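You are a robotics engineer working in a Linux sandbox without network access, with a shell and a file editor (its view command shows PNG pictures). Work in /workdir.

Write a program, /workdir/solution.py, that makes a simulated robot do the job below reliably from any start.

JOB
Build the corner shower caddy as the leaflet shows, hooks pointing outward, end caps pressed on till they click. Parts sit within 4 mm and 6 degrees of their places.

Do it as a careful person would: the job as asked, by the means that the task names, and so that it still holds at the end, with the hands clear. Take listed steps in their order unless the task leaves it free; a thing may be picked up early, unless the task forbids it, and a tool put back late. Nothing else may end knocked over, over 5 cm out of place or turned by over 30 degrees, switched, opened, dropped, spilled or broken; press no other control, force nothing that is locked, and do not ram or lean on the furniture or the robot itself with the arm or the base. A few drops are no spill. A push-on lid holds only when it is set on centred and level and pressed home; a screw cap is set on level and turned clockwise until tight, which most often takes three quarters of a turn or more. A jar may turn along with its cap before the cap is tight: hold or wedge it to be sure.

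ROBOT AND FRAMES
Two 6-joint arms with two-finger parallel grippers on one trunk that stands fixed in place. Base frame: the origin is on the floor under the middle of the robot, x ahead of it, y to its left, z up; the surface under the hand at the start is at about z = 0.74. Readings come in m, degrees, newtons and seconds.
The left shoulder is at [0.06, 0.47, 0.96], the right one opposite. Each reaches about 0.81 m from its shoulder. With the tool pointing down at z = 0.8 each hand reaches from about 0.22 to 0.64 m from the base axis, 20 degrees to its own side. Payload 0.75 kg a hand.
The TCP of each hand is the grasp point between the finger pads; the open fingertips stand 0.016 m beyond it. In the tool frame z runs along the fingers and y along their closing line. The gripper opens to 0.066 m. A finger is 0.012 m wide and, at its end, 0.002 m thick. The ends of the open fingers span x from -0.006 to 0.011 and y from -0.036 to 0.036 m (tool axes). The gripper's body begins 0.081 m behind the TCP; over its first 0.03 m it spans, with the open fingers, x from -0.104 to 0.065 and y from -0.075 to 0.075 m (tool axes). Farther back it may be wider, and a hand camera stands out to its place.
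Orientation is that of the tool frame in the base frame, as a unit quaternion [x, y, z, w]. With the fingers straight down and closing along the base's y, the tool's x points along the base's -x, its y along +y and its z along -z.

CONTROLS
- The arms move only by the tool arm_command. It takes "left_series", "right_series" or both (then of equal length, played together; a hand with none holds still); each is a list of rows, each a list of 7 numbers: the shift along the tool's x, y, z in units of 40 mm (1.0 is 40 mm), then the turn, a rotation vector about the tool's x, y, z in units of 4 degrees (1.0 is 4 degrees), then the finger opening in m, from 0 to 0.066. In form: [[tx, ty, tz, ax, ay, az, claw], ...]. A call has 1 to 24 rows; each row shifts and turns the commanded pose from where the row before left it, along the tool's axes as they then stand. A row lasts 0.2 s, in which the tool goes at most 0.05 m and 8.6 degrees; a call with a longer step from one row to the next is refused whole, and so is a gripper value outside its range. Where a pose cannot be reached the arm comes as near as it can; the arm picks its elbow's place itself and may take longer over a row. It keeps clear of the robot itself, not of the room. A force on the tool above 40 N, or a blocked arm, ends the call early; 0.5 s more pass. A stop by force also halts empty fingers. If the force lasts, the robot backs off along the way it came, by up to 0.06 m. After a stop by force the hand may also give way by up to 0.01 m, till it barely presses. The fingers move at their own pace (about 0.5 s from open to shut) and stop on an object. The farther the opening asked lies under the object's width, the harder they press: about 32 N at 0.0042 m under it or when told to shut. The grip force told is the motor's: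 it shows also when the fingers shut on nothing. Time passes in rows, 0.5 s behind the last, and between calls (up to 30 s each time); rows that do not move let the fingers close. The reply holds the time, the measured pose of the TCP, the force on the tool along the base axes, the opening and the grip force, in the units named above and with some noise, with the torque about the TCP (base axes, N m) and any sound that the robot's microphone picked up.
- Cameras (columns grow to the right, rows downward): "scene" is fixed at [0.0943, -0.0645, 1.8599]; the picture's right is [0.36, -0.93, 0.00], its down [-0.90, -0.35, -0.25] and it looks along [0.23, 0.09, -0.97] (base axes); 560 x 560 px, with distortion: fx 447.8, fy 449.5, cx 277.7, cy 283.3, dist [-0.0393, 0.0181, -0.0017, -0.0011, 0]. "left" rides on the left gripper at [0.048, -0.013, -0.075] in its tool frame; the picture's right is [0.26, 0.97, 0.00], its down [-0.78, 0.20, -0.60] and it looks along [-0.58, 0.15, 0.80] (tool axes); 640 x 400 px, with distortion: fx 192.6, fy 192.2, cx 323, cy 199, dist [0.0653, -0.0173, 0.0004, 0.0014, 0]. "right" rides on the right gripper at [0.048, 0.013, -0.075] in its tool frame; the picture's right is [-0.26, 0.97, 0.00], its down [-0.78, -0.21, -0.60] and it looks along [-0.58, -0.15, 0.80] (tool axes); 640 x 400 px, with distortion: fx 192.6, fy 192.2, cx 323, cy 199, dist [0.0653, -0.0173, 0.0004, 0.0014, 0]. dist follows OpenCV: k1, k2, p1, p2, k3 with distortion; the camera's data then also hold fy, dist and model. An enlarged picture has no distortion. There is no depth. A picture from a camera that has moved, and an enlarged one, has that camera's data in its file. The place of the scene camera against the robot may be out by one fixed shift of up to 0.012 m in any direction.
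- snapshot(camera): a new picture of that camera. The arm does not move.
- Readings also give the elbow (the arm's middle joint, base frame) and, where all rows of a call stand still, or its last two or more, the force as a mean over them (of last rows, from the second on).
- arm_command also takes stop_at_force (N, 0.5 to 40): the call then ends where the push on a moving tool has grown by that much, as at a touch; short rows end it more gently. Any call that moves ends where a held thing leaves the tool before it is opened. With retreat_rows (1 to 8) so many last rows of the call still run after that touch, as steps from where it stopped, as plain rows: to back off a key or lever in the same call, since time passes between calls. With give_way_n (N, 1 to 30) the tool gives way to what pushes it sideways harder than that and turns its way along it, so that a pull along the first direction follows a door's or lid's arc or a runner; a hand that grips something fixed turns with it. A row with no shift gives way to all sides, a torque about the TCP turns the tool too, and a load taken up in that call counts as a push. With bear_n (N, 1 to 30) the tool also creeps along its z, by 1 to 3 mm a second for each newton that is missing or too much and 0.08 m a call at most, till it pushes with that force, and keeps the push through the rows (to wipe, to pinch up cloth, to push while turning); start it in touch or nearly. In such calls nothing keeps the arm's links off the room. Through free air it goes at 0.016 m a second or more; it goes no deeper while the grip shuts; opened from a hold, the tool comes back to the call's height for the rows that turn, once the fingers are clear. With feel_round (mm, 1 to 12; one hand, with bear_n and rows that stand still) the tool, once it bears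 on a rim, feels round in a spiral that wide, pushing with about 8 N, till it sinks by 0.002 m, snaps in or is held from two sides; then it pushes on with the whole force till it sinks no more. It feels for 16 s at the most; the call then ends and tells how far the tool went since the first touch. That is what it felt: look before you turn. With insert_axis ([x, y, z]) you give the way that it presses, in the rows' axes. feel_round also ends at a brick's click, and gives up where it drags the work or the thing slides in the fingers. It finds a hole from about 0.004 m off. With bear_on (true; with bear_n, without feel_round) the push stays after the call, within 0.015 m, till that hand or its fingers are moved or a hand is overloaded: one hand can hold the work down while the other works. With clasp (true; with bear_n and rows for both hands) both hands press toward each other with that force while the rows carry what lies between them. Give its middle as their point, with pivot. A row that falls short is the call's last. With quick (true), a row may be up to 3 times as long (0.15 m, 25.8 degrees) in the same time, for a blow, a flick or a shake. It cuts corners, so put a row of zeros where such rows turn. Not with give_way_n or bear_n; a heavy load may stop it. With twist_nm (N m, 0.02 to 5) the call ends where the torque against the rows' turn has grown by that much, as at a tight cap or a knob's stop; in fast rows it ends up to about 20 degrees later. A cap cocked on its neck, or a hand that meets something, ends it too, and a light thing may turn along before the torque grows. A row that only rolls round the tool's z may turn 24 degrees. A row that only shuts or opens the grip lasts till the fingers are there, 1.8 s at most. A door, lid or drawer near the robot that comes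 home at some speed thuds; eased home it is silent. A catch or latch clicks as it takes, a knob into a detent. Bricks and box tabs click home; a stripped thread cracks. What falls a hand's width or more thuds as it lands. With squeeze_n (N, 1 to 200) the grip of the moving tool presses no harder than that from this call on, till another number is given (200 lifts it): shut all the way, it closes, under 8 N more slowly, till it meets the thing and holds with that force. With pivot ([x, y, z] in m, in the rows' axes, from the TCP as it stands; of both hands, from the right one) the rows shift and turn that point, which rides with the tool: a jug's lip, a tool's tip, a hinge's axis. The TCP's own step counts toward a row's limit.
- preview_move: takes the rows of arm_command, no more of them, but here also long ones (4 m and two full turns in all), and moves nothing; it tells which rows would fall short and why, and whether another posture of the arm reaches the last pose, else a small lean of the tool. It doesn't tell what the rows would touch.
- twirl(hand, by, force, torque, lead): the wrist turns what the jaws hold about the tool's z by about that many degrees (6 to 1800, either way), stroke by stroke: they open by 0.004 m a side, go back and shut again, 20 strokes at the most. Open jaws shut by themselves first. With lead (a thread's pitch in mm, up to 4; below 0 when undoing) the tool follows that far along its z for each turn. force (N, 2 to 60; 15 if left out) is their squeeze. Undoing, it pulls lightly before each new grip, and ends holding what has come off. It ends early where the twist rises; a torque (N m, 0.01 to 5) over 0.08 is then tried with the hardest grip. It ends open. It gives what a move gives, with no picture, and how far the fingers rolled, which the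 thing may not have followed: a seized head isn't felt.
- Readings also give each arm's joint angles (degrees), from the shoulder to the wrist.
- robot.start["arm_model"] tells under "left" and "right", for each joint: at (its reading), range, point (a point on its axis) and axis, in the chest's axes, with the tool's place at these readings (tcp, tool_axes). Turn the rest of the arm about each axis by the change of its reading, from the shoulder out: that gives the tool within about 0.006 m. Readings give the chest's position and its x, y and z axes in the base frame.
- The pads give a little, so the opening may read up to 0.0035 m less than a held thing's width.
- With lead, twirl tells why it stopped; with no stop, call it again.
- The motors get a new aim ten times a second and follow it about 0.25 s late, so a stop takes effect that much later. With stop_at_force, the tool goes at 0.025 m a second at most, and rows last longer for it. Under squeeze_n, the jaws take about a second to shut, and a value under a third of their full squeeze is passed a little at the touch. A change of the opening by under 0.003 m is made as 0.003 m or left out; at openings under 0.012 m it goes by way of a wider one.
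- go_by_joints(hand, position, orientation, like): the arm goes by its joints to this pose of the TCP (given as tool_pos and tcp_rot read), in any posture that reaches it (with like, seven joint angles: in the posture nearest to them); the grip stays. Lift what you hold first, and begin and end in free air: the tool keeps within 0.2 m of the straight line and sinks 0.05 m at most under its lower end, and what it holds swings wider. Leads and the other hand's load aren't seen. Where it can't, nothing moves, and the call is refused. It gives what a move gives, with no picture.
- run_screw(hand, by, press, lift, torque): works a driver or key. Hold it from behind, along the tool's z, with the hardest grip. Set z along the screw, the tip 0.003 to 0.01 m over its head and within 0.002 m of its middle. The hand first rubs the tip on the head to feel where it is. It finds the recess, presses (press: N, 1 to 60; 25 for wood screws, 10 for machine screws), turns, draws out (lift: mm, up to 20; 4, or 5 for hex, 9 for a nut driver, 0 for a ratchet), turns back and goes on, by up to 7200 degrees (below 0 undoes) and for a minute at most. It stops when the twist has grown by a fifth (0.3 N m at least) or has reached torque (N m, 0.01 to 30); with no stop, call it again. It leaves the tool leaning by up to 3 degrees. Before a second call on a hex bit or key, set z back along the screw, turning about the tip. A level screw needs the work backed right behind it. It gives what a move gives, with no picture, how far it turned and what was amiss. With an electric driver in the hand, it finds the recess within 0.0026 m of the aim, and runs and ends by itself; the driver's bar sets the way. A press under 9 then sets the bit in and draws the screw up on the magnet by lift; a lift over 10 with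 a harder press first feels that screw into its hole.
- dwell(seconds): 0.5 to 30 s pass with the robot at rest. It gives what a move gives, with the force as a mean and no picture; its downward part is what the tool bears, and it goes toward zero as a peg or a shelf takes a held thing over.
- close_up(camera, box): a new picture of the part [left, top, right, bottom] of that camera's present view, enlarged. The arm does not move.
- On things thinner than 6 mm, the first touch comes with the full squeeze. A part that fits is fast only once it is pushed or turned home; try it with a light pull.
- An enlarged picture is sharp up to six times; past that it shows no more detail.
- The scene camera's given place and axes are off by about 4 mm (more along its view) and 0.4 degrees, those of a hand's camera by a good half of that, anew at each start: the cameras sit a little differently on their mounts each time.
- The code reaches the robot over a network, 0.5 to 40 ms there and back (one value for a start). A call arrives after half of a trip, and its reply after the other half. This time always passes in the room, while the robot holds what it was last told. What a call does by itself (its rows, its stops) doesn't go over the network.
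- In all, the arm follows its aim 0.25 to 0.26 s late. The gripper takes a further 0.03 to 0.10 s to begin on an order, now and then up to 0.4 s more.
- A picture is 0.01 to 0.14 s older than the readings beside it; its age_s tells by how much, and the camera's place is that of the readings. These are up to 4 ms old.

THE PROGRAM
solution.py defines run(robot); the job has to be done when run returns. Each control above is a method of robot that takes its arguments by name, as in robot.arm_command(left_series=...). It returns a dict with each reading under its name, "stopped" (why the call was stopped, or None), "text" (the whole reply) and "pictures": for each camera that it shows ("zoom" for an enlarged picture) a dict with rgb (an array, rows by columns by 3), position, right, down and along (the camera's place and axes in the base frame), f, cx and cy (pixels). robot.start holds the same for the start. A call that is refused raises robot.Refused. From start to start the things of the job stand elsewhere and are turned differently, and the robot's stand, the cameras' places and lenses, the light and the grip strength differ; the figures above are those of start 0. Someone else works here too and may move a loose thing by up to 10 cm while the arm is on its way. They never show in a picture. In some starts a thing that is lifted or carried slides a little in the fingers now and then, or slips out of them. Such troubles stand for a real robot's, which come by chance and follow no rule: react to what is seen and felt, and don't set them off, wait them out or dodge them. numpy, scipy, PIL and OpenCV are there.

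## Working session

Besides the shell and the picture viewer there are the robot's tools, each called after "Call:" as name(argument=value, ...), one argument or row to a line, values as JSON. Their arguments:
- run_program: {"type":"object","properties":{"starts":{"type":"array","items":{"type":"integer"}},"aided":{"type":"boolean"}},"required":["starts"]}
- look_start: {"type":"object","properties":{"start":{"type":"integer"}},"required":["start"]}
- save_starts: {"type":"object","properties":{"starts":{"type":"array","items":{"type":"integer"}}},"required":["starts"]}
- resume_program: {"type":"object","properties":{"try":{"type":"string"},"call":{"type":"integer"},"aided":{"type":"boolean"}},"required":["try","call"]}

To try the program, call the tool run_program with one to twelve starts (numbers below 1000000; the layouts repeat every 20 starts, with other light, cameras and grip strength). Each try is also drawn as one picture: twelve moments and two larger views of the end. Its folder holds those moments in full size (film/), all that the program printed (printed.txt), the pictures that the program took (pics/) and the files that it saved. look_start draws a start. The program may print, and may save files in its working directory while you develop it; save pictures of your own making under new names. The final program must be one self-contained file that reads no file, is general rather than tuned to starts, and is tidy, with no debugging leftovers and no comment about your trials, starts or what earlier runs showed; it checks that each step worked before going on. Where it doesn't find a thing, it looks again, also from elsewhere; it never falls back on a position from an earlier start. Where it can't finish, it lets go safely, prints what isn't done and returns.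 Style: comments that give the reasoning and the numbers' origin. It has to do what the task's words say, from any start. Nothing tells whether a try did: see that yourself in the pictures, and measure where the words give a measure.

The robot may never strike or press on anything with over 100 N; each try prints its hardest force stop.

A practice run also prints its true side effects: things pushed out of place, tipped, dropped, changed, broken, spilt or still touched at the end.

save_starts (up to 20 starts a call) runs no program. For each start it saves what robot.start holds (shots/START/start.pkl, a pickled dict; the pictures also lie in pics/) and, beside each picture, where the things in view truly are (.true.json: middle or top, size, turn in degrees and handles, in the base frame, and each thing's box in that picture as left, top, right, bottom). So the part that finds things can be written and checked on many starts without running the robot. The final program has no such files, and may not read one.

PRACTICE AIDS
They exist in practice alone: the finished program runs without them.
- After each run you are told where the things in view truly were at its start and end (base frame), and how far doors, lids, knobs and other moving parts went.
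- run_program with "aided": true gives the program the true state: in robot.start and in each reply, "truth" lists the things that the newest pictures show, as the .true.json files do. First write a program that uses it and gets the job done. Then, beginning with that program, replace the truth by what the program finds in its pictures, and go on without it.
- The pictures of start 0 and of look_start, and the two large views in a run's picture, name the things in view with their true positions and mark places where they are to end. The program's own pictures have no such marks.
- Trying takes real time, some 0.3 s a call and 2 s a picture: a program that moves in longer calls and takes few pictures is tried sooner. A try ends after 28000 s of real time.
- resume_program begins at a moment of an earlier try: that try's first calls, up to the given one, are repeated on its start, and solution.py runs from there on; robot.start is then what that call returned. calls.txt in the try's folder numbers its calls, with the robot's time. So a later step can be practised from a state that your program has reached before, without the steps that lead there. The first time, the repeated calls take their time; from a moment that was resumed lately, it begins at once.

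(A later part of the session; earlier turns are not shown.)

Call:
run_program(
  starts=[93,94,95,96,97,98,99,120],
  aided=true,
)

```text
start 93: the program ran to its end; ended at 1331 s after 840 calls; force stops 0; side effects: none; picture: runs/042_start93/film.png
truly, at the start (base frame, m): caddy base middle [0.583, -0.02, 0.753], turned -84.0 degrees; hook shelf middle [0.629, 0.305, 0.75], turned -95.0 degrees; soap shelf middle [0.581, -0.326, 0.75], turned -81.0 degrees; long leg middle [0.39, 0.422, 0.812], turned -82.0 degrees; short leg middle [0.397, 0.373, 0.797], turned -82.0 degrees; long leg middle [0.412, 0.274, 0.812], turned -82.0 degrees; short leg middle [0.405, 0.323, 0.797], turned -82.0 degrees; long leg middle [0.419, 0.224, 0.812], turned -82.0 degrees; short leg middle [0.427, 0.175, 0.797], turned -82.0 degrees; flannel hook middle [0.398, -0.402, 0.777], turned -80.0 degrees; flannel hook middle [0.408, -0.461, 0.777], turned -80.0 degrees; drip pan middle [0.377, 0.084, 0.751], turned 21.0 degrees; soap pan middle [0.41, -0.023, 0.75], turned 1.0 degrees; drain grid middle [0.37, -0.1, 0.752], turned 3.0 degrees; rose soap middle [0.407, -0.178, 0.75], turned 13.0 degrees; brush pot middle [0.362, -0.263, 0.775], turned -70.0 degrees
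truly, at the end (base frame, m): caddy base middle [0.412, -0.007, 0.753], turned -92.0 degrees; hook shelf middle [0.407, -0.007, 0.86], turned -92.0 degrees; soap shelf middle [0.413, -0.007, 0.938], turned -92.0 degrees; long leg middle [0.375, -0.109, 0.812], turned -59.0 degrees; short leg middle [0.376, -0.109, 0.905], turned 150.0 degrees; long leg middle [0.481, -0.009, 0.812], turned -46.0 degrees; short leg middle [0.481, -0.009, 0.905], turned -14.0 degrees; flannel hook middle [0.313, 0.055, 0.859], turned -109.0 degrees; flannel hook middle [0.31, -0.063, 0.859], turned -75.0 degrees; drip pan middle [0.383, -0.007, 0.757], turned -92.0 degrees; soap pan middle [0.371, -0.006, 0.942], turned 88.0 degrees; drain grid middle [0.371, -0.006, 0.949], turned 88.0 degrees; rose soap middle [0.37, -0.006, 0.971], turned 88.0 degrees; brush pot middle [0.433, -0.006, 0.967], turned 34.0 degrees; end cap middle [0.481, -0.009, 0.953], turned -4.0 degrees; end cap middle [0.381, 0.097, 0.953], turned 87.0 degrees

start 94: the program ran to its end; ended at 1084 s after 679 calls; force stops 0; side effects: none; picture: runs/042_start94/film.png
truly, at the start (base frame, m): caddy base middle [0.565, -0.002, 0.753], turned -91.0 degrees; hook shelf middle [0.577, 0.322, 0.75], turned -101.0 degrees; soap shelf middle [0.606, -0.345, 0.75], turned -90.0 degrees; long leg middle [0.391, 0.426, 0.812], turned -89.0 degrees; short leg middle [0.392, 0.376, 0.797], turned -89.0 degrees; long leg middle [0.393, 0.276, 0.812], turned -89.0 degrees; short leg middle [0.392, 0.326, 0.797], turned -89.0 degrees; long leg middle [0.393, 0.226, 0.812], turned -89.0 degrees; short leg middle [0.394, 0.176, 0.797], turned -89.0 degrees; flannel hook middle [0.394, -0.418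, 0.777], turned -72.0 degrees; flannel hook middle [0.412, -0.476, 0.777], turned -72.0 degrees; drip pan middle [0.361, 0.104, 0.751], turned -1.0 degrees; soap pan middle [0.395, -0.01, 0.75], turned -25.0 degrees; drain grid middle [0.382, -0.104, 0.752], turned -13.0 degrees; rose soap middle [0.416, -0.194, 0.75], turned 15.0 degrees; brush pot middle [0.411, -0.282, 0.775], turned -112.0 degrees
truly, at the end (base frame, m): caddy base middle [0.392, 0.0, 0.753], turned -91.0 degrees; hook shelf middle [0.388, 0.0, 0.86], turned -91.0 degrees; soap shelf middle [0.393, 0.0, 0.938], turned -91.0 degrees; long leg middle [0.357, -0.102, 0.812], turned -60.0 degrees; short leg middle [0.358, -0.102, 0.905], turned -45.0 degrees; long leg middle [0.36, 0.102, 0.812], turned -73.0 degrees; short leg middle [0.36, 0.102, 0.905], turned 148.0 degrees; long leg middle [0.461, -0.001, 0.812], turned -45.0 degrees; short leg middle [0.462, -0.001, 0.905], turned -18.0 degrees; flannel hook middle [0.292, 0.06, 0.859], turned -108.0 degrees; flannel hook middle [0.291, -0.058, 0.859], turned -74.0 degrees; drip pan middle [0.364, 0.0, 0.757], turned -90.0 degrees; soap pan middle [0.352, 0.001, 0.942], turned 89.0 degrees; drain grid middle [0.351, 0.001, 0.949], turned -91.0 degrees; rose soap middle [0.352, 0.001, 0.971], turned 89.0 degrees; brush pot middle [0.413, 0.0, 0.967], turned -8.0 degrees

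start 95: the program ran to its end; ended at 1144 s after 718 calls; force stops 0; side effects: none; picture: runs/042_start95/film.png
truly, at the start (base frame, m): caddy base middle [0.57, -0.033, 0.753], turned -95.0 degrees; hook shelf middle [0.544, 0.254, 0.75], turned -90.0 degrees; soap shelf middle [0.58, -0.337, 0.75], turned -93.0 degrees; long leg middle [0.387, 0.416, 0.812], turned -95.0 degrees; short leg middle [0.383, 0.366, 0.797], turned -95.0 degrees; long leg middle [0.375, 0.267, 0.812], turned -95.0 degrees; short leg middle [0.379, 0.317, 0.797], turned -95.0 degrees; long leg middle [0.371, 0.217, 0.812], turned -95.0 degrees; short leg middle [0.367, 0.167, 0.797], turned -95.0 degrees; flannel hook middle [0.414, -0.367, 0.777], turned -91.0 degrees; flannel hook middle [0.413, -0.427, 0.777], turned -91.0 degrees; drip pan middle [0.365, 0.079, 0.751], turned -2.0 degrees; soap pan middle [0.38, -0.014, 0.75], turned -5.0 degrees; drain grid middle [0.378, -0.098, 0.752], turned 9.0 degrees; rose soap middle [0.406, -0.177, 0.75], turned -1.0 degrees; brush pot middle [0.353, -0.259, 0.775], turned -108.0 degrees
truly, at the end (base frame, m): caddy base middle [0.395, -0.009, 0.753], turned -90.0 degrees; hook shelf middle [0.39, -0.009, 0.86], turned -90.0 degrees; soap shelf middle [0.395, -0.009, 0.938], turned -91.0 degrees; long leg middle [0.361, -0.111, 0.812], turned -68.0 degrees; short leg middle [0.36, -0.112, 0.905], turned -61.0 degrees; long leg middle [0.362, 0.094, 0.812], turned -75.0 degrees; short leg middle [0.362, 0.094, 0.905], turned 164.0 degrees; long leg middle [0.464, -0.009, 0.812], turned -45.0 degrees; short leg middle [0.465, -0.009, 0.905], turned -32.0 degrees; flannel hook middle [0.295, 0.051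, 0.859], turned -107.0 degrees; flannel hook middle [0.294, -0.067, 0.859], turned -73.0 degrees; drip pan middle [0.366, -0.009, 0.757], turned -90.0 degrees; soap pan middle [0.353, -0.008, 0.942], turned 89.0 degrees; drain grid middle [0.355, -0.009, 0.949], turned 89.0 degrees; rose soap middle [0.354, -0.008, 0.971], turned 89.0 degrees; brush pot middle [0.415, -0.008, 0.967], turned -176.0 degrees

start 96: the program ran to its end; ended at 1089 s after 683 calls; force stops 0; side effects: none; picture: runs/042_start96/film.png
truly, at the start (base frame, m): caddy base middle [0.574, -0.011, 0.753], turned -84.0 degrees; hook shelf middle [0.56, 0.297, 0.75], turned -90.0 degrees; soap shelf middle [0.623, -0.336, 0.75], turned -87.0 degrees; long leg middle [0.42, 0.435, 0.812], turned -93.0 degrees; short leg middle [0.417, 0.385, 0.797], turned -93.0 degrees; long leg middle [0.413, 0.285, 0.812], turned -93.0 degrees; short leg middle [0.415, 0.335, 0.797], turned -93.0 degrees; long leg middle [0.41, 0.235, 0.812], turned -93.0 degrees; short leg middle [0.408, 0.185, 0.797], turned -93.0 degrees; flannel hook middle [0.412, -0.436, 0.777], turned -79.0 degrees; flannel hook middle [0.423, -0.495, 0.777], turned -79.0 degrees; drip pan middle [0.4, 0.073, 0.751], turned 0.0 degrees; soap pan middle [0.385, -0.02, 0.75], turned -7.0 degrees; drain grid middle [0.355, -0.11, 0.752], turned -15.0 degrees; rose soap middle [0.471, -0.197, 0.75], turned -18.0 degrees; brush pot middle [0.444, -0.333, 0.775], turned -107.0 degrees
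truly, at the end (base frame, m): caddy base middle [0.407, -0.003, 0.753], turned -89.0 degrees; hook shelf middle [0.402, -0.003, 0.86], turned -89.0 degrees; soap shelf middle [0.407, -0.003, 0.938], turned -89.0 degrees; long leg middle [0.376, -0.106, 0.812], turned -72.0 degrees; short leg middle [0.376, -0.106, 0.905], turned -59.0 degrees; long leg middle [0.371, 0.099, 0.812], turned -73.0 degrees; short leg middle [0.371, 0.099, 0.905], turned 167.0 degrees; long leg middle [0.476, -0.001, 0.812], turned -43.0 degrees; short leg middle [0.476, -0.001, 0.905], turned -28.0 degrees; flannel hook middle [0.305, 0.054, 0.859], turned -106.0 degrees; flannel hook middle [0.308, -0.064, 0.859], turned -72.0 degrees; drip pan middle [0.379, -0.004, 0.757], turned 92.0 degrees; soap pan middle [0.365, -0.003, 0.942], turned 91.0 degrees; drain grid middle [0.366, -0.003, 0.949], turned 91.0 degrees; rose soap middle [0.365, -0.004, 0.971], turned -89.0 degrees; brush pot middle [0.427, -0.003, 0.967], turned 2.0 degrees

start 97: the program ran to its end; ended at 1184 s after 732 calls; force stops 0; side effects: none; picture: runs/042_start97/film.png
truly, at the start (base frame, m): caddy base middle [0.595, -0.061, 0.753], turned -88.0 degrees; hook shelf middle [0.588, 0.266, 0.75], turned -94.0 degrees; soap shelf middle [0.62, -0.368, 0.75], turned -86.0 degrees; long leg middle [0.345, 0.388, 0.812], turned -80.0 degrees; short leg middle [0.353, 0.339, 0.797], turned -80.0 degrees; long leg middle [0.37, 0.24, 0.812], turned -80.0 degrees; short leg middle [0.362, 0.289, 0.797], turned -80.0 degrees; long leg middle [0.379, 0.191, 0.812], turned -80.0 degrees; short leg middle [0.387, 0.142, 0.797], turned -80.0 degrees; flannel hook middle [0.43, -0.429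, 0.777], turned -101.0 degrees; flannel hook middle [0.419, -0.488, 0.777], turned -101.0 degrees; drip pan middle [0.412, 0.067, 0.751], turned 1.0 degrees; soap pan middle [0.406, -0.015, 0.75], turned 2.0 degrees; drain grid middle [0.401, -0.108, 0.752], turned 12.0 degrees; rose soap middle [0.44, -0.177, 0.75], turned -7.0 degrees; brush pot middle [0.39, -0.282, 0.775], turned -75.0 degrees
truly, at the end (base frame, m): caddy base middle [0.395, -0.04, 0.753], turned -94.0 degrees; hook shelf middle [0.391, -0.04, 0.86], turned -94.0 degrees; soap shelf middle [0.396, -0.039, 0.938], turned -94.0 degrees; long leg middle [0.355, -0.14, 0.812], turned -69.0 degrees; short leg middle [0.355, -0.14, 0.905], turned 160.0 degrees; long leg middle [0.368, 0.064, 0.812], turned -79.0 degrees; short leg middle [0.368, 0.065, 0.905], turned 176.0 degrees; long leg middle [0.464, -0.045, 0.812], turned -154.0 degrees; short leg middle [0.464, -0.044, 0.905], turned -18.0 degrees; flannel hook middle [0.299, 0.025, 0.859], turned -111.0 degrees; flannel hook middle [0.291, -0.093, 0.859], turned -77.0 degrees; drip pan middle [0.367, -0.039, 0.757], turned -94.0 degrees; soap pan middle [0.355, -0.036, 0.942], turned 86.0 degrees; drain grid middle [0.354, -0.036, 0.949], turned -93.0 degrees; rose soap middle [0.354, -0.037, 0.971], turned 86.0 degrees; brush pot middle [0.417, -0.042, 0.967], turned -117.0 degrees

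start 98: the program ran to its end; ended at 1075 s after 673 calls; force stops 0; side effects: none; picture: runs/042_start98/film.png
truly, at the start (base frame, m): caddy base middle [0.6, -0.02, 0.753], turned -104.0 degrees; hook shelf middle [0.575, 0.308, 0.75], turned -92.0 degrees; soap shelf middle [0.604, -0.339, 0.75], turned -81.0 degrees; long leg middle [0.385, 0.42, 0.812], turned -91.0 degrees; short leg middle [0.384, 0.37, 0.797], turned -91.0 degrees; long leg middle [0.382, 0.27, 0.812], turned -91.0 degrees; short leg middle [0.383, 0.32, 0.797], turned -91.0 degrees; long leg middle [0.381, 0.22, 0.812], turned -91.0 degrees; short leg middle [0.38, 0.17, 0.797], turned -91.0 degrees; flannel hook middle [0.399, -0.419, 0.777], turned -72.0 degrees; flannel hook middle [0.418, -0.476, 0.777], turned -72.0 degrees; drip pan middle [0.385, 0.089, 0.751], turned 4.0 degrees; soap pan middle [0.42, -0.014, 0.75], turned -12.0 degrees; drain grid middle [0.384, -0.109, 0.752], turned -2.0 degrees; rose soap middle [0.411, -0.187, 0.75], turned 27.0 degrees; brush pot middle [0.378, -0.279, 0.775], turned -117.0 degrees
truly, at the end (base frame, m): caddy base middle [0.404, -0.009, 0.753], turned -90.0 degrees; hook shelf middle [0.399, -0.009, 0.86], turned -90.0 degrees; soap shelf middle [0.404, -0.008, 0.938], turned -90.0 degrees; long leg middle [0.369, -0.111, 0.812], turned -74.0 degrees; short leg middle [0.369, -0.111, 0.905], turned 151.0 degrees; long leg middle [0.37, 0.094, 0.812], turned -74.0 degrees; short leg middle [0.37, 0.094, 0.905], turned 165.0 degrees; long leg middle [0.473, -0.009, 0.812], turned 165.0 degrees; short leg middle [0.473, -0.009, 0.905], turned -15.0 degrees; flannel hook middle [0.303, 0.051, 0.859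], turned -107.0 degrees; flannel hook middle [0.302, -0.067, 0.859], turned -73.0 degrees; drip pan middle [0.374, -0.009, 0.757], turned -90.0 degrees; soap pan middle [0.361, -0.007, 0.942], turned 90.0 degrees; drain grid middle [0.362, -0.007, 0.949], turned -91.0 degrees; rose soap middle [0.364, -0.007, 0.971], turned 89.0 degrees; brush pot middle [0.424, -0.007, 0.967], turned -176.0 degrees

start 99: the program ran to its end; ended at 1043 s after 662 calls; force stops 0; side effects: none; picture: runs/042_start99/film.png
truly, at the start (base frame, m): caddy base middle [0.596, -0.036, 0.753], turned -105.0 degrees; hook shelf middle [0.578, 0.271, 0.75], turned -99.0 degrees; soap shelf middle [0.635, -0.352, 0.75], turned -88.0 degrees; long leg middle [0.418, 0.42, 0.812], turned -92.0 degrees; short leg middle [0.416, 0.37, 0.797], turned -92.0 degrees; long leg middle [0.412, 0.27, 0.812], turned -92.0 degrees; short leg middle [0.414, 0.32, 0.797], turned -92.0 degrees; long leg middle [0.411, 0.22, 0.812], turned -92.0 degrees; short leg middle [0.409, 0.17, 0.797], turned -92.0 degrees; flannel hook middle [0.419, -0.442, 0.777], turned -110.0 degrees; flannel hook middle [0.398, -0.498, 0.777], turned -110.0 degrees; drip pan middle [0.372, 0.082, 0.751], turned 16.0 degrees; soap pan middle [0.365, -0.009, 0.75], turned 6.0 degrees; drain grid middle [0.413, -0.093, 0.752], turned -2.0 degrees; rose soap middle [0.378, -0.169, 0.75], turned 4.0 degrees; brush pot middle [0.433, -0.262, 0.775], turned -53.0 degrees
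truly, at the end (base frame, m): caddy base middle [0.403, -0.006, 0.753], turned -92.0 degrees; hook shelf middle [0.398, -0.006, 0.86], turned -92.0 degrees; soap shelf middle [0.403, -0.006, 0.938], turned -92.0 degrees; long leg middle [0.366, -0.108, 0.812], turned -61.0 degrees; short leg middle [0.367, -0.107, 0.905], turned 134.0 degrees; long leg middle [0.372, 0.097, 0.812], turned -75.0 degrees; short leg middle [0.373, 0.097, 0.905], turned 164.0 degrees; long leg middle [0.472, -0.008, 0.812], turned -46.0 degrees; short leg middle [0.472, -0.008, 0.905], turned -33.0 degrees; flannel hook middle [0.304, 0.055, 0.859], turned -109.0 degrees; flannel hook middle [0.3, -0.063, 0.859], turned -75.0 degrees; drip pan middle [0.375, -0.006, 0.757], turned -91.0 degrees; soap pan middle [0.362, -0.004, 0.942], turned 88.0 degrees; drain grid middle [0.363, -0.004, 0.949], turned 88.0 degrees; rose soap middle [0.362, -0.004, 0.971], turned 88.0 degrees; brush pot middle [0.423, -0.006, 0.967], turned -107.0 degrees

start 120: the program ran to its end; ended at 1044 s after 658 calls; force stops 0; side effects: none; picture: runs/042_start120/film.png
truly, at the start (base frame, m): caddy base middle [0.503, -0.004, 0.753], turned -91.0 degrees; hook shelf middle [0.46, 0.277, 0.75], turned -91.0 degrees; soap shelf middle [0.468, -0.336, 0.75], turned -93.0 degrees; long leg middle [0.32, 0.445, 0.812], turned -93.0 degrees; short leg middle [0.317, 0.395, 0.797], turned -93.0 degrees; long leg middle [0.311, 0.295, 0.812], turned -93.0 degrees; short leg middle [0.314, 0.345, 0.797], turned -93.0 degrees; long leg middle [0.308, 0.246, 0.812], turned -93.0 degrees; short leg middle [0.305, 0.196, 0.797], turned -93.0 degrees; flannel hook middle [0.289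, -0.371, 0.777], turned -95.0 degrees; flannel hook middle [0.283, -0.43, 0.777], turned -95.0 degrees; drip pan middle [0.329, 0.098, 0.751], turned -6.0 degrees; soap pan middle [0.286, -0.013, 0.75], turned 5.0 degrees; drain grid middle [0.338, -0.107, 0.752], turned 17.0 degrees; rose soap middle [0.274, -0.19, 0.75], turned 5.0 degrees; brush pot middle [0.322, -0.279, 0.775], turned -80.0 degrees
truly, at the end (base frame, m): caddy base middle [0.394, 0.001, 0.753], turned -91.0 degrees; hook shelf middle [0.389, 0.001, 0.86], turned -91.0 degrees; soap shelf middle [0.394, 0.001, 0.938], turned -91.0 degrees; long leg middle [0.358, -0.101, 0.812], turned -74.0 degrees; short leg middle [0.358, -0.102, 0.905], turned 133.0 degrees; long leg middle [0.362, 0.104, 0.812], turned -74.0 degrees; short leg middle [0.362, 0.104, 0.905], turned 164.0 degrees; long leg middle [0.463, 0.0, 0.812], turned 164.0 degrees; short leg middle [0.463, 0.001, 0.905], turned -20.0 degrees; flannel hook middle [0.294, 0.062, 0.859], turned -108.0 degrees; flannel hook middle [0.292, -0.056, 0.859], turned -74.0 degrees; drip pan middle [0.366, 0.001, 0.757], turned -91.0 degrees; soap pan middle [0.352, 0.002, 0.942], turned 88.0 degrees; drain grid middle [0.351, 0.002, 0.949], turned 89.0 degrees; rose soap middle [0.352, 0.002, 0.971], turned 89.0 degrees; brush pot middle [0.413, 0.001, 0.967], turned -143.0 degrees
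```

```bash
cd /workdir && export OMP_NUM_THREADS=1; sh dev/res.sh 042 "XXXX" | cut -c1-200; python3 dev/trel.py 042 | awk '{print $1,$2,$NF}' | tr '\n' ';'
```

```text
== runs/042_start120
658 PRINT The caddy is built.
== runs/042_start93
73 MISHAP the soap pan is not where it was
137 TEXT ['stopped in row 24 (left hand): the held thing left the tool; the commanded pose is now the measured one']
137 MISHAP the left arm stopped in row 24 (left hand): the held thing left the tool; the commanded pose is now the measu
155 MISHAP the fingers missed the drip pan
167 MISHAP the fingers missed the drip pan
597 MISHAP the end cap does not go in
774 TEXT ['stopped in row 7 (right hand): the held thing left the tool; the commanded pose is now the measured one']
774 MISHAP the right arm stopped in row 7 (right hand): the held thing left the tool; the commanded pose is now the meas
782 FALLEN soap 0.97 [ 0.38 -0.24  0.74] 1 h11.93
840 PRINT The caddy is built.
== runs/042_start94
679 PRINT The caddy is built.
== runs/042_start95
718 PRINT The caddy is built.
== runs/042_start96
683 PRINT The caddy is built.
== runs/042_start97
732 PRINT The caddy is built.
== runs/042_start98
673 PRINT The caddy is built.
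== runs/042_start99
662 PRINT The caddy is built.
tart120 drain 1.35;tart120 soap 0.55;start93 drain 0.44;start93 soap 0.5;start94 drain 0.57;start94 soap 0.69;start95 drain 1.17;start95 soap 0.67;start96 drain 0.93;start96 soap 0.87;start97 drain 0.19;start97 soap 0.87;start98 drain 0.7;start98 soap 1.48;start99 drain 0.7;start99 soap 0.32;
```

View /workdir/runs/042_start93/film.png

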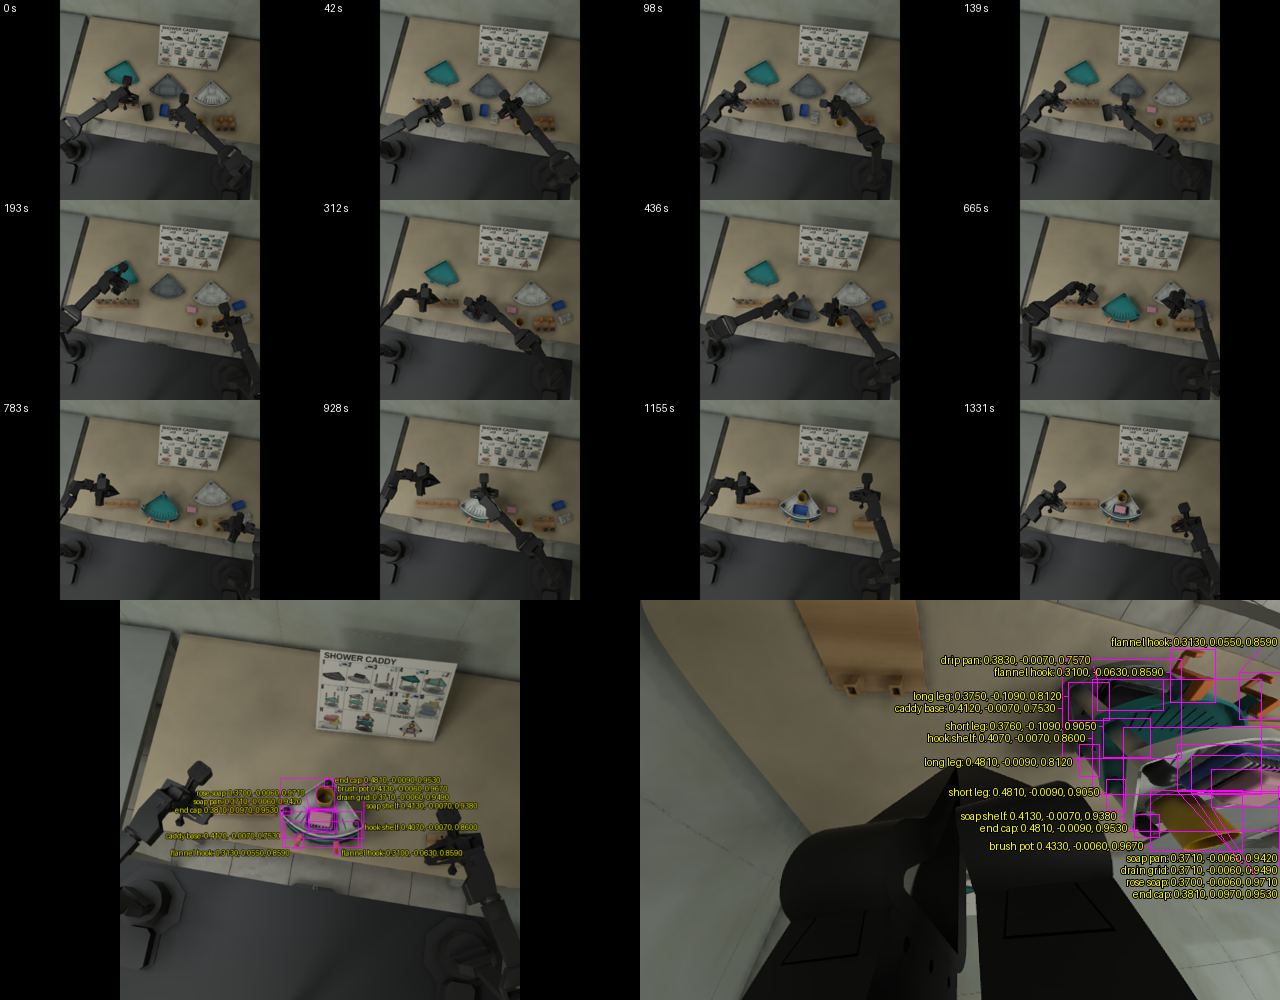

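```bash
cd /workdir && ls && wc -l dev/s*.py && ls runs | tail -20 && sed -n 1,200p runs/042_start93/log.txt | cut -c1-220 | head -150
```

```text
backup
build.py
data
dev
lg.sh
mont.py
pics
replay.py
runs
shots
solution.py
start0
tab.py
   193 dev/s1_geom.py
   152 dev/s2_parts.py
   354 dev/s3_vision.py
   199 dev/s4_arm.py
   642 dev/s5_world.py
   803 dev/s6_task.py
    24 dev/seq.py
    11 dev/slips.py
    17 dev/stats.py
     5 dev/sub.py
  2400 total
040_start89
040_start90
040_start91
040_start92
041_start206
041_start207
041_start208
041_start209
041_start210
041_start211
041_start212
041_start213
042_start120
042_start93
042_start94
042_start95
042_start96
042_start97
042_start98
042_start99
  1    4    match [0] [0.88 0.88 0.89 0.87 0.87 0.89]
  1    4   CAL left 0.89 [2.05 0.05 0.87]
  1    4    match [0] [0.87 0.86 0.87 0.88 0.88 0.88]
  1    4   CAL left 0.88 [2.03 0.02 0.99]
  1    5    match [0] [0.95]
  1    5   CAL left 0.95 [ 2.05 -0.35  1.12]
  2    6    match [0] [0.81 0.81 0.81 0.81 0.81 0.81]
  2    6   CAL right 0.81 [ 0.17 -0.19 -0.37]
  2    7    match [0] [0.81 0.81 0.81 0.81 0.81 0.81]
  2    7   CAL right 0.81 [ 0.17 -0.18 -0.41]
  2    8    match [0] [0.95 0.95 0.95 0.95 0.95 0.95]
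  2    8   CAL right 0.95 [ 0.07 -0.32 -0.74]
  2    8   travel left [0.41 0.34 1.03] room 25.0 via 1.0 [-20.  -7. 106.   0.  64.  -0.]
  4   11   guesses hook shelf 0.50848526 [(array([0.58, 0.29]), [84, -96, 48, -132, 0])]
  4   12    match ['hook shelf'] [0.34 0.39 0.37 0.39 0.38 0.36]
  4   12    match ['hook shelf'] [0.87]
  4   13    match ['hook shelf'] [0.2  0.46 0.39 0.43 0.42 0.42]
  4   13    match ['hook shelf'] [0.17 0.2  0.18]
  4   14    match ['hook shelf'] [0.34 0.36 0.34 0.32 0.35 0.35]
  4   14    try lead hook shelf [0.63 0.3 ]
  4   14   guesses soap shelf [] []
  4   15   guesses base [] []
  4   15   guesses soap pan 0.59368473 [(array([0.61, 0.2 ]), [108, 144, 72, 36]), (array([0.62, 0.36]), [48, 84, 120, 156, 12]), (array([0.59, 0.24]), [0, 60, 96])]
  4   16    match ['soap pan'] [0.4  0.43 0.37 0.43 0.41 0.45]
  4   16    match ['soap pan'] [0.3  0.44 0.47 0.45 0.42 0.43]
  4   16    match ['soap pan'] [0.4  0.32 0.3  0.4  0.4  0.4 ]
  4   17    match ['soap pan'] [0.38 0.41 0.43 0.3  0.29 0.33]
  4   17    try lead soap pan [0.58 0.21]
  4   17    match ['soap pan'] [0.55 0.52 0.46 0.39 0.5  0.59]
  4   18    match ['soap pan'] [0.38 0.36 0.43 0.29 0.38 0.43]
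  4   18    match ['soap pan'] [0.54 0.55 0.56 0.55 0.52 0.51]
  4   18    match ['soap pan'] [0.53 0.55 0.6 ]
  4   19    match ['soap pan'] [0.26 0.34 0.29 0.31 0.29 0.3 ]
  4   19    try lead soap pan [0.61 0.36]
  4   19    match ['soap pan'] [0.46 0.49 0.42 0.43 0.46 0.45]
  4   19    match ['soap pan'] [0.28 0.37 0.19 0.31 0.28 0.31]
  4   20    match ['soap pan'] [0.4  0.56 0.59 0.55 0.65]
  5   22    match ['soap pan'] [0.26 0.23 0.22]
  5   22    match ['soap pan'] [0.27 0.26 0.17]
  5   22    CONFIRM soap pan 0.27 [0.6  0.25 0.74] 0
  5   22   guesses brush pot [] []
  5   22   guesses soap [] []
  5   23   guesses drain grid [] []
  5   23   guesses board 0.36905935 [(array([0.42, 0.2 ]), [72, -108, 120, -60, 156]), (array([0.43, 0.28]), [108, -72, 36, -144])]
  5   24    match ['board', 'hook'] [0.14 0.17 0.17]
  5   25    match ['board', 'hook'] [0.16 0.13 0.15]
  5   25    match ['board', 'hook'] [0.13 0.13 0.13]
  5   26    match ['board', 'hook'] [0.19 0.25 0.25]
  5   27    match ['board', 'hook'] [0.15 0.11 0.22]
  5   27    match ['board', 'hook'] [0.15 0.25 0.25]
  5   28    match ['board', 'hook'] [0.13 0.14 0.09]
  5   29    match ['board', 'hook'] [0.15 0.2  0.2 ]
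  5   29    match ['board', 'hook'] [0.09 0.14 0.14]
  5   29   guesses rack 0.54459107 [(array([0.42, 0.26]), [96])]
  5   29    match ['rack'] [0.67]
  5   29    try lead rack [0.41 0.28]
  5   29   travel right [ 0.41 -0.34  1.03] room 25.0 via 0.99 [ 20.  -7. 106.  -0.  64.   0.]
  7   32   guesses hook shelf [] []
  7   33   guesses soap shelf 0.7499292 [(array([ 0.59, -0.34]), [-72, 84, 120, 156, -108])]
  7   33    match ['soap shelf'] [0.61]
  7   34    match ['soap shelf'] [0.34 0.36 0.36 0.36 0.34 0.35]
  7   35    match ['soap shelf'] [0.38 0.36 0.38 0.36 0.39 0.39]
  7   36    match ['soap shelf'] [0.29 0.33 0.35 0.36 0.34 0.35]
  7   37    match ['soap shelf'] [0.31 0.33 0.39 0.41 0.45 0.79]
  7   37    try lead soap shelf [ 0.59 -0.33]
  7   37   guesses base 0.6420294 [(array([ 0.55, -0.03]), [48, 180, 132, 84, -108])]
  7   38    match ['base'] [0.28 0.34 0.33 0.39 0.4  0.39]
  7   39    match ['base'] [0.26 0.31 0.34 0.32 0.34 0.33]
  7   40    match ['base'] [0.3  0.36 0.38 0.36 0.39 0.36]
  7   41    match ['base'] [0.3  0.42 0.4  0.46 0.47 0.48]
  7   41    match ['base'] [0.33 0.87]
  8   43    match ['base'] [0.85]
  8   43    CONFIRM base 0.85 [ 0.59 -0.02  0.74] 0
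  8   43   guesses soap pan 0.7813164 [(array([ 0.42, -0.01]), [12, 156, 48, 120, 84])]
  8   43    match ['soap pan'] [0.89]
  8   43    match ['soap pan'] [0.39 0.93]
  8   43    match ['soap pan'] [0.25 0.26 0.34 0.28 0.31]
  8   44    match ['soap pan'] [0.25 0.3  0.34 0.29 0.26 0.29]
  8   45    match ['soap pan'] [0.46 0.41 0.41 0.4  0.45 0.4 ]
  9   45    match ['soap pan'] [0.91]
  9   45    CONFIRM soap pan 0.91 [ 0.42 -0.02  0.74] 0
  9   46   guesses drip pan [] []
  9   46   guesses brush pot 0.31655905 [(array([ 0.41, -0.46]), [0]), (array([ 0.41, -0.41]), [0])]
  9   46    match ['brush pot'] [0.21 0.27 0.26]
  9   46    match ['brush pot'] [0.24 0.28 0.28]
  9   46   guesses soap 0.6982252 [(array([ 0.41, -0.17]), [12, 48, 156, 120, 84])]
  9   46    match ['soap'] [0.87]
  9   47    match ['soap'] [0.23 0.23 0.26]
  9   47    match ['soap'] [0.24 0.3  0.32 0.39 0.34]
  9   47    match ['soap'] [0.22 0.16 0.16]
  9   47    match ['soap'] [0.19 0.17 0.21]
  9   47    try lead soap [ 0.41 -0.18]
  9   48   guesses drain grid 0.6113528 [(array([ 0.57, -0.42]), [48, 132, 12, 84]), (array([ 0.61, -0.37]), [48, 132, 84, 12]), (array([ 0.54, -0.27]), [156, 12, 60, 120])]
  9   49    match ['drain grid'] [0.26 0.25 0.3  0.26 0.31 0.26 0.25 0.21]
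  9   51    match ['drain grid'] [0.44 0.4  0.44 0.42 0.41 0.43 0.44 0.42 0.37 0.41 0.31]
  9   52    match ['drain grid'] [0.31 0.3  0.3  0.32 0.29 0.3  0.31 0.31 0.29 0.25 0.25]
  9   52    match ['drain grid'] [0.23 0.27 0.24 0.23 0.29 0.3  0.26 0.26]
  9   53    match ['drain grid'] [0.29 0.3  0.26 0.3  0.25 0.31 0.29 0.34 0.25 0.28 0.18]
  9   55    match ['drain grid'] [0.41 0.35 0.34 0.38 0.38 0.38 0.41 0.34 0.34 0.36 0.33]
  9   55    match ['drain grid'] [0.22 0.2  0.22 0.22 0.24 0.25 0.3  0.26]
  9   57    match ['drain grid'] [0.36 0.27 0.36 0.3  0.3  0.35 0.36 0.36 0.35 0.28 0.32]
  9   59    match ['drain grid'] [0.36 0.29 0.28 0.29 0.2  0.27 0.36 0.36 0.27 0.3  0.25]
  9   61    match ['drain grid'] [0.27 0.35 0.33 0.35 0.34 0.35 0.27 0.28 0.31 0.26 0.24]
  9   62    match ['drain grid'] [0.45 0.46 0.45 0.45 0.47 0.47 0.45 0.38 0.41 0.35 0.38]
  9   63    match ['drain grid'] [0.24 0.24 0.26 0.24 0.17 0.21 0.2  0.23]
 10   67    match ['drain grid'] [0.22 0.22 0.2  0.23 0.18 0.16 0.17 0.17]
 10   67    CONFIRM drain grid 0.23 [ 0.53 -0.25  0.74] 0
 10   67   guesses board [] []
 10   67   guesses rack [] []
 10   67   travel left [0.41 0.13 1.  ] room 25.0 via 1.0 [-44.   8.  98.   0.  45.  -0.]
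 12   69    match ['base', 'soap pan'] [0.43 0.83]
 12   70   guesses hook shelf 0.79026264 [(array([0.65, 0.3 ]), [-108, 24, 72, -12, 120])]
 12   70    match ['hook shelf'] [0.29 0.96]
 12   71    match ['hook shelf'] [0.24 0.25 0.25]
 12   71    match ['hook shelf'] [0.27 0.24 0.22]
 12   73    match ['hook shelf'] [0.15 0.42 0.42 0.44 0.44 0.42]
 12   74    match ['hook shelf'] [0.29 0.38 0.36 0.39 0.38 0.4 ]
 12   74    try lead hook shelf [0.64 0.31]
 12   74   guesses soap shelf [] []
 12   75   guesses drip pan 0.2521892 [(array([0.42, 0.06]), [84])]
 12   75    match ['drip pan'] [0.24 0.31 0.31 0.37 0.31 0.35]
 12   75   guesses brush pot [] []
 12   76   guesses soap 0.6986319 [(array([ 0.4 , -0.17]), [24, 168, 60, 120])]
 12   76    match ['soap'] [0.64]
 12   76    match ['soap'] [0.36 0.39 0.35 0.57 0.65]
 12   76    match ['soap'] [0.33 0.27 0.34 0.33 0.3  0.32]
 12   77    match ['soap'] [0.31 0.27 0.35 0.27 0.4  0.31]
 13   78    match ['soap'] [0.96]
 13   78    CONFIRM soap 0.96 [ 0.41 -0.17  0.74] 0
 13   78   guesses drain grid 0.41157612 [(array([ 0.37, -0.1 ]), [0, 96, 144, 36])]
 13   79    match ['drain grid'] [0.51 0.7  0.51 0.6  0.58 0.55 0.51]
 13   81    match ['drain grid'] [0.32 0.33 0.32 0.28 0.33 0.32 0.32 0.28 0.33 0.34 0.3 ]
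 13   83    match ['drain grid'] [0.31 0.24 0.63 0.31 0.69 0.53 0.58 0.33]
 13   83    match ['drain grid'] [0.25 0.39 0.7  0.25 0.61 0.58 0.54 0.31]
 14   91    match ['drain grid'] [0.71 0.7  0.71 0.7  0.7  0.7  0.71 0.6  0.59 0.42 0.35]
 14   98    match ['drain grid'] [0.71 0.71 0.7  0.7  0.7  0.7  0.71 0.59 0.59 0.54 0.55]
 14  104    match ['drain grid'] [0.7  0.7  0.7  0.7  0.71 0.7  0.7  0.59 0.59 0.15 0.22]
 14  104    CONFIRM drain grid 0.71 [ 0.37 -0.09  0.74] 0
 14  104   guesses board [] []
 14  104   guesses rack [] []
 14  105   travel left [0.34 0.33 1.03] room 25.0 via 0.99 [-27. -19. 116.  -2.  65.   0.]
 15  108   travel right [ 0.41 -0.13  1.  ] room 25.0 via 1.0 [44.  8. 97. -1. 46. -1.]
 17  110    match ['base', 'soap pan'] [0.86]
 17  110   guesses hook shelf [] []
 17  110   guesses soap shelf 0.4308134 [(array([ 0.61, -0.28]), [-48, 132, -84, 72, 168]), (array([ 0.74, -0.11]), [96])]
 17  111    match ['soap shelf'] [0.19 0.18 0.19]
 17  111    match ['soap shelf'] [0.23 0.25 0.19]
 17  112    match ['soap shelf'] [0.4  0.87]
 17  112    match ['soap shelf'] [0.16 0.23 0.26]
 17  113    match ['soap shelf'] [0.16 0.17 0.26]
```

```bash
cd /workdir && grep -v "match \[\|guesses\|travel " runs/042_start93/log.txt | awk '$1>=115 && $1<=200' | cut -c1-200 | head -90; cat runs/042_start93/printed.txt | head -30
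```

```text
117  279   at grasp [0.98 1.44 3.52]
118  280   width 2.6 3.1 [0.78 1.71 3.01] 32.7
127  292   look check base [0.92 0.7 ] rest [0.89 0.77]
127  292   truth base [-5.14  7.56  0.  ] yaw 1.04 tilt 0.06 0
127  292   CHECK base [4.75 0.   0.06 0.96]
127  292 FIT drip pan
127  293  choose drip pan 6.15 ('left', (array([ 0.,  0., 16.]), 10, 56))
130  297   look pick drip pan [0.91] rest [0.96]
130  297   truth drip pan [-11.24   9.29  -0.13] yaw 0.63 tilt 0.05 0
134  300   at grasp [ 0.44 -1.29  1.07]
135  301   width 54.8 56 [ 0.14 -1.4   0.97] 33.0
137  306   TEXT ['stopped in row 24 (left hand): the held thing left the tool; the commanded pose is now the measured one']
137  306 MISHAP the left arm stopped in row 24 (left hand): the held thing left the tool; the commanded pose is now the measured one
143  315    SEAT drip pan 0.45 [1.76 1.37 0.64 0.68]
143  317    SEAT drip pan 0.47 [5.27 1.9  1.93 0.04]
143  320    SEAT drip pan 0.5 [2.22 3.64 6.5  1.73]
143  322    SEAT drip pan 0.76 [47.94  6.88  2.26  7.7 ]
143  322 REVIEW
147  331   look check base [0.88 0.81] rest [0.61 0.66]
147  331   truth base [-4.65  6.5   0.11] yaw 1.09 tilt 0.03 0
147  331 FIT drip pan
147  332  choose drip pan 6.03 ('right', (array([ 0.,  0., 17.]), 20, 56))
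149  336   look pick drip pan [0.68] rest [0.83]
149  336   truth drip pan [-6.53  8.03 -2.06] yaw 0.76 tilt 2.39 12
153  339   at grasp [ 0.07 -0.64  0.74]
154  340   width 57.0 56 [ 0.07 -0.64  0.75] 33.1
155  340 MISHAP the fingers missed the drip pan
157  342 REVIEW
160  344   look check base [0.92 0.82] rest [0.61 0.68]
160  344   truth base [-4.56  6.33  0.12] yaw 1.13 tilt 0.02 0
160  344 FIT drip pan
160  345  choose drip pan 5.94 ('right', (array([ 0.,  0., 17.]), 20, 56))
162  349   look pick drip pan [0.69] rest [0.83]
162  349   truth drip pan [-7.27  6.78 -1.62] yaw 0.92 tilt 2.49 12
165  351   at grasp [-1.08  0.66  1.82]
166  352   width 57.4 56 [-1.58 -1.21 -3.37] 33.1
167  353 MISHAP the fingers missed the drip pan
169  354 REVIEW
173  360   look check base [0.9  0.81] rest [0.59 0.59]
173  360   truth base [-4.57  6.44  0.11] yaw 1.11 tilt 0.03 0
173  360 FIT drip pan
173  361  choose drip pan 5.73 ('right', (array([ 0.,  0., 17.]), 20, 56))
175  365   look pick drip pan [0.66] rest [0.81]
175  365   truth drip pan [-5.98  9.38 -1.72] yaw 1.5 tilt 2.76 11
179  368   at grasp [-0.02 -0.21  1.22]
180  369   width 56.1 56 [-0.02 -0.21  1.13] 33.1
184  372   look hover drip pan [0.47 0.7 ] rest [0.86 0.81]
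184  372   truth drip pan [-4.56  7.95 -1.81] yaw 0.13 tilt 3.15 10
184  372   hover [ 1.1  18.08  3.19  1.88] grip [ 0.53 -0.7   0.22  1.82 -2.02  0.81] width 56.1
188  376   look hover drip pan [0.59 0.77] rest [0.86 0.83]
188  376   truth drip pan [-4.58  5.95 -0.95] yaw 0.88 tilt 4.08 7
188  376   hover [1.33 0.95 4.12 0.81] grip [ 2.36 -0.   -0.61  5.26 -3.99 -1.23] width 56.1
191  378   look hover drip pan [0.75 0.75] rest [0.86 0.81]
191  378   truth drip pan [-4.8   6.42 -0.36] yaw 1.11 tilt 2.62 3
191  378   hover [0.61 0.52 2.67 0.04] grip [ 2.66  0.31 -0.82  7.56 -4.8  -2.13] width 56.1
194  381   look hover drip pan [0.8  0.76] rest [0.86 0.81]
194  381   truth drip pan [-5.26  6.25 -0.64] yaw 1.16 tilt 0.52 0
194  381   hover [0.71 0.23 0.56 0.11] grip [ 2.64  0.43 -0.86  8.17 -4.83 -2.41] width 56.1
195  382     lower 6 [-1.47  0.1   5.37] [-5.8, -5.1, 2.9]
196  383     lower 3 [-1.04 -0.97  1.88] [-8.4, -10.0, 2.7]
197  383     lower -2 [-0.93  0.22 -0.11] [-8.3, -9.6, 5.5]
```

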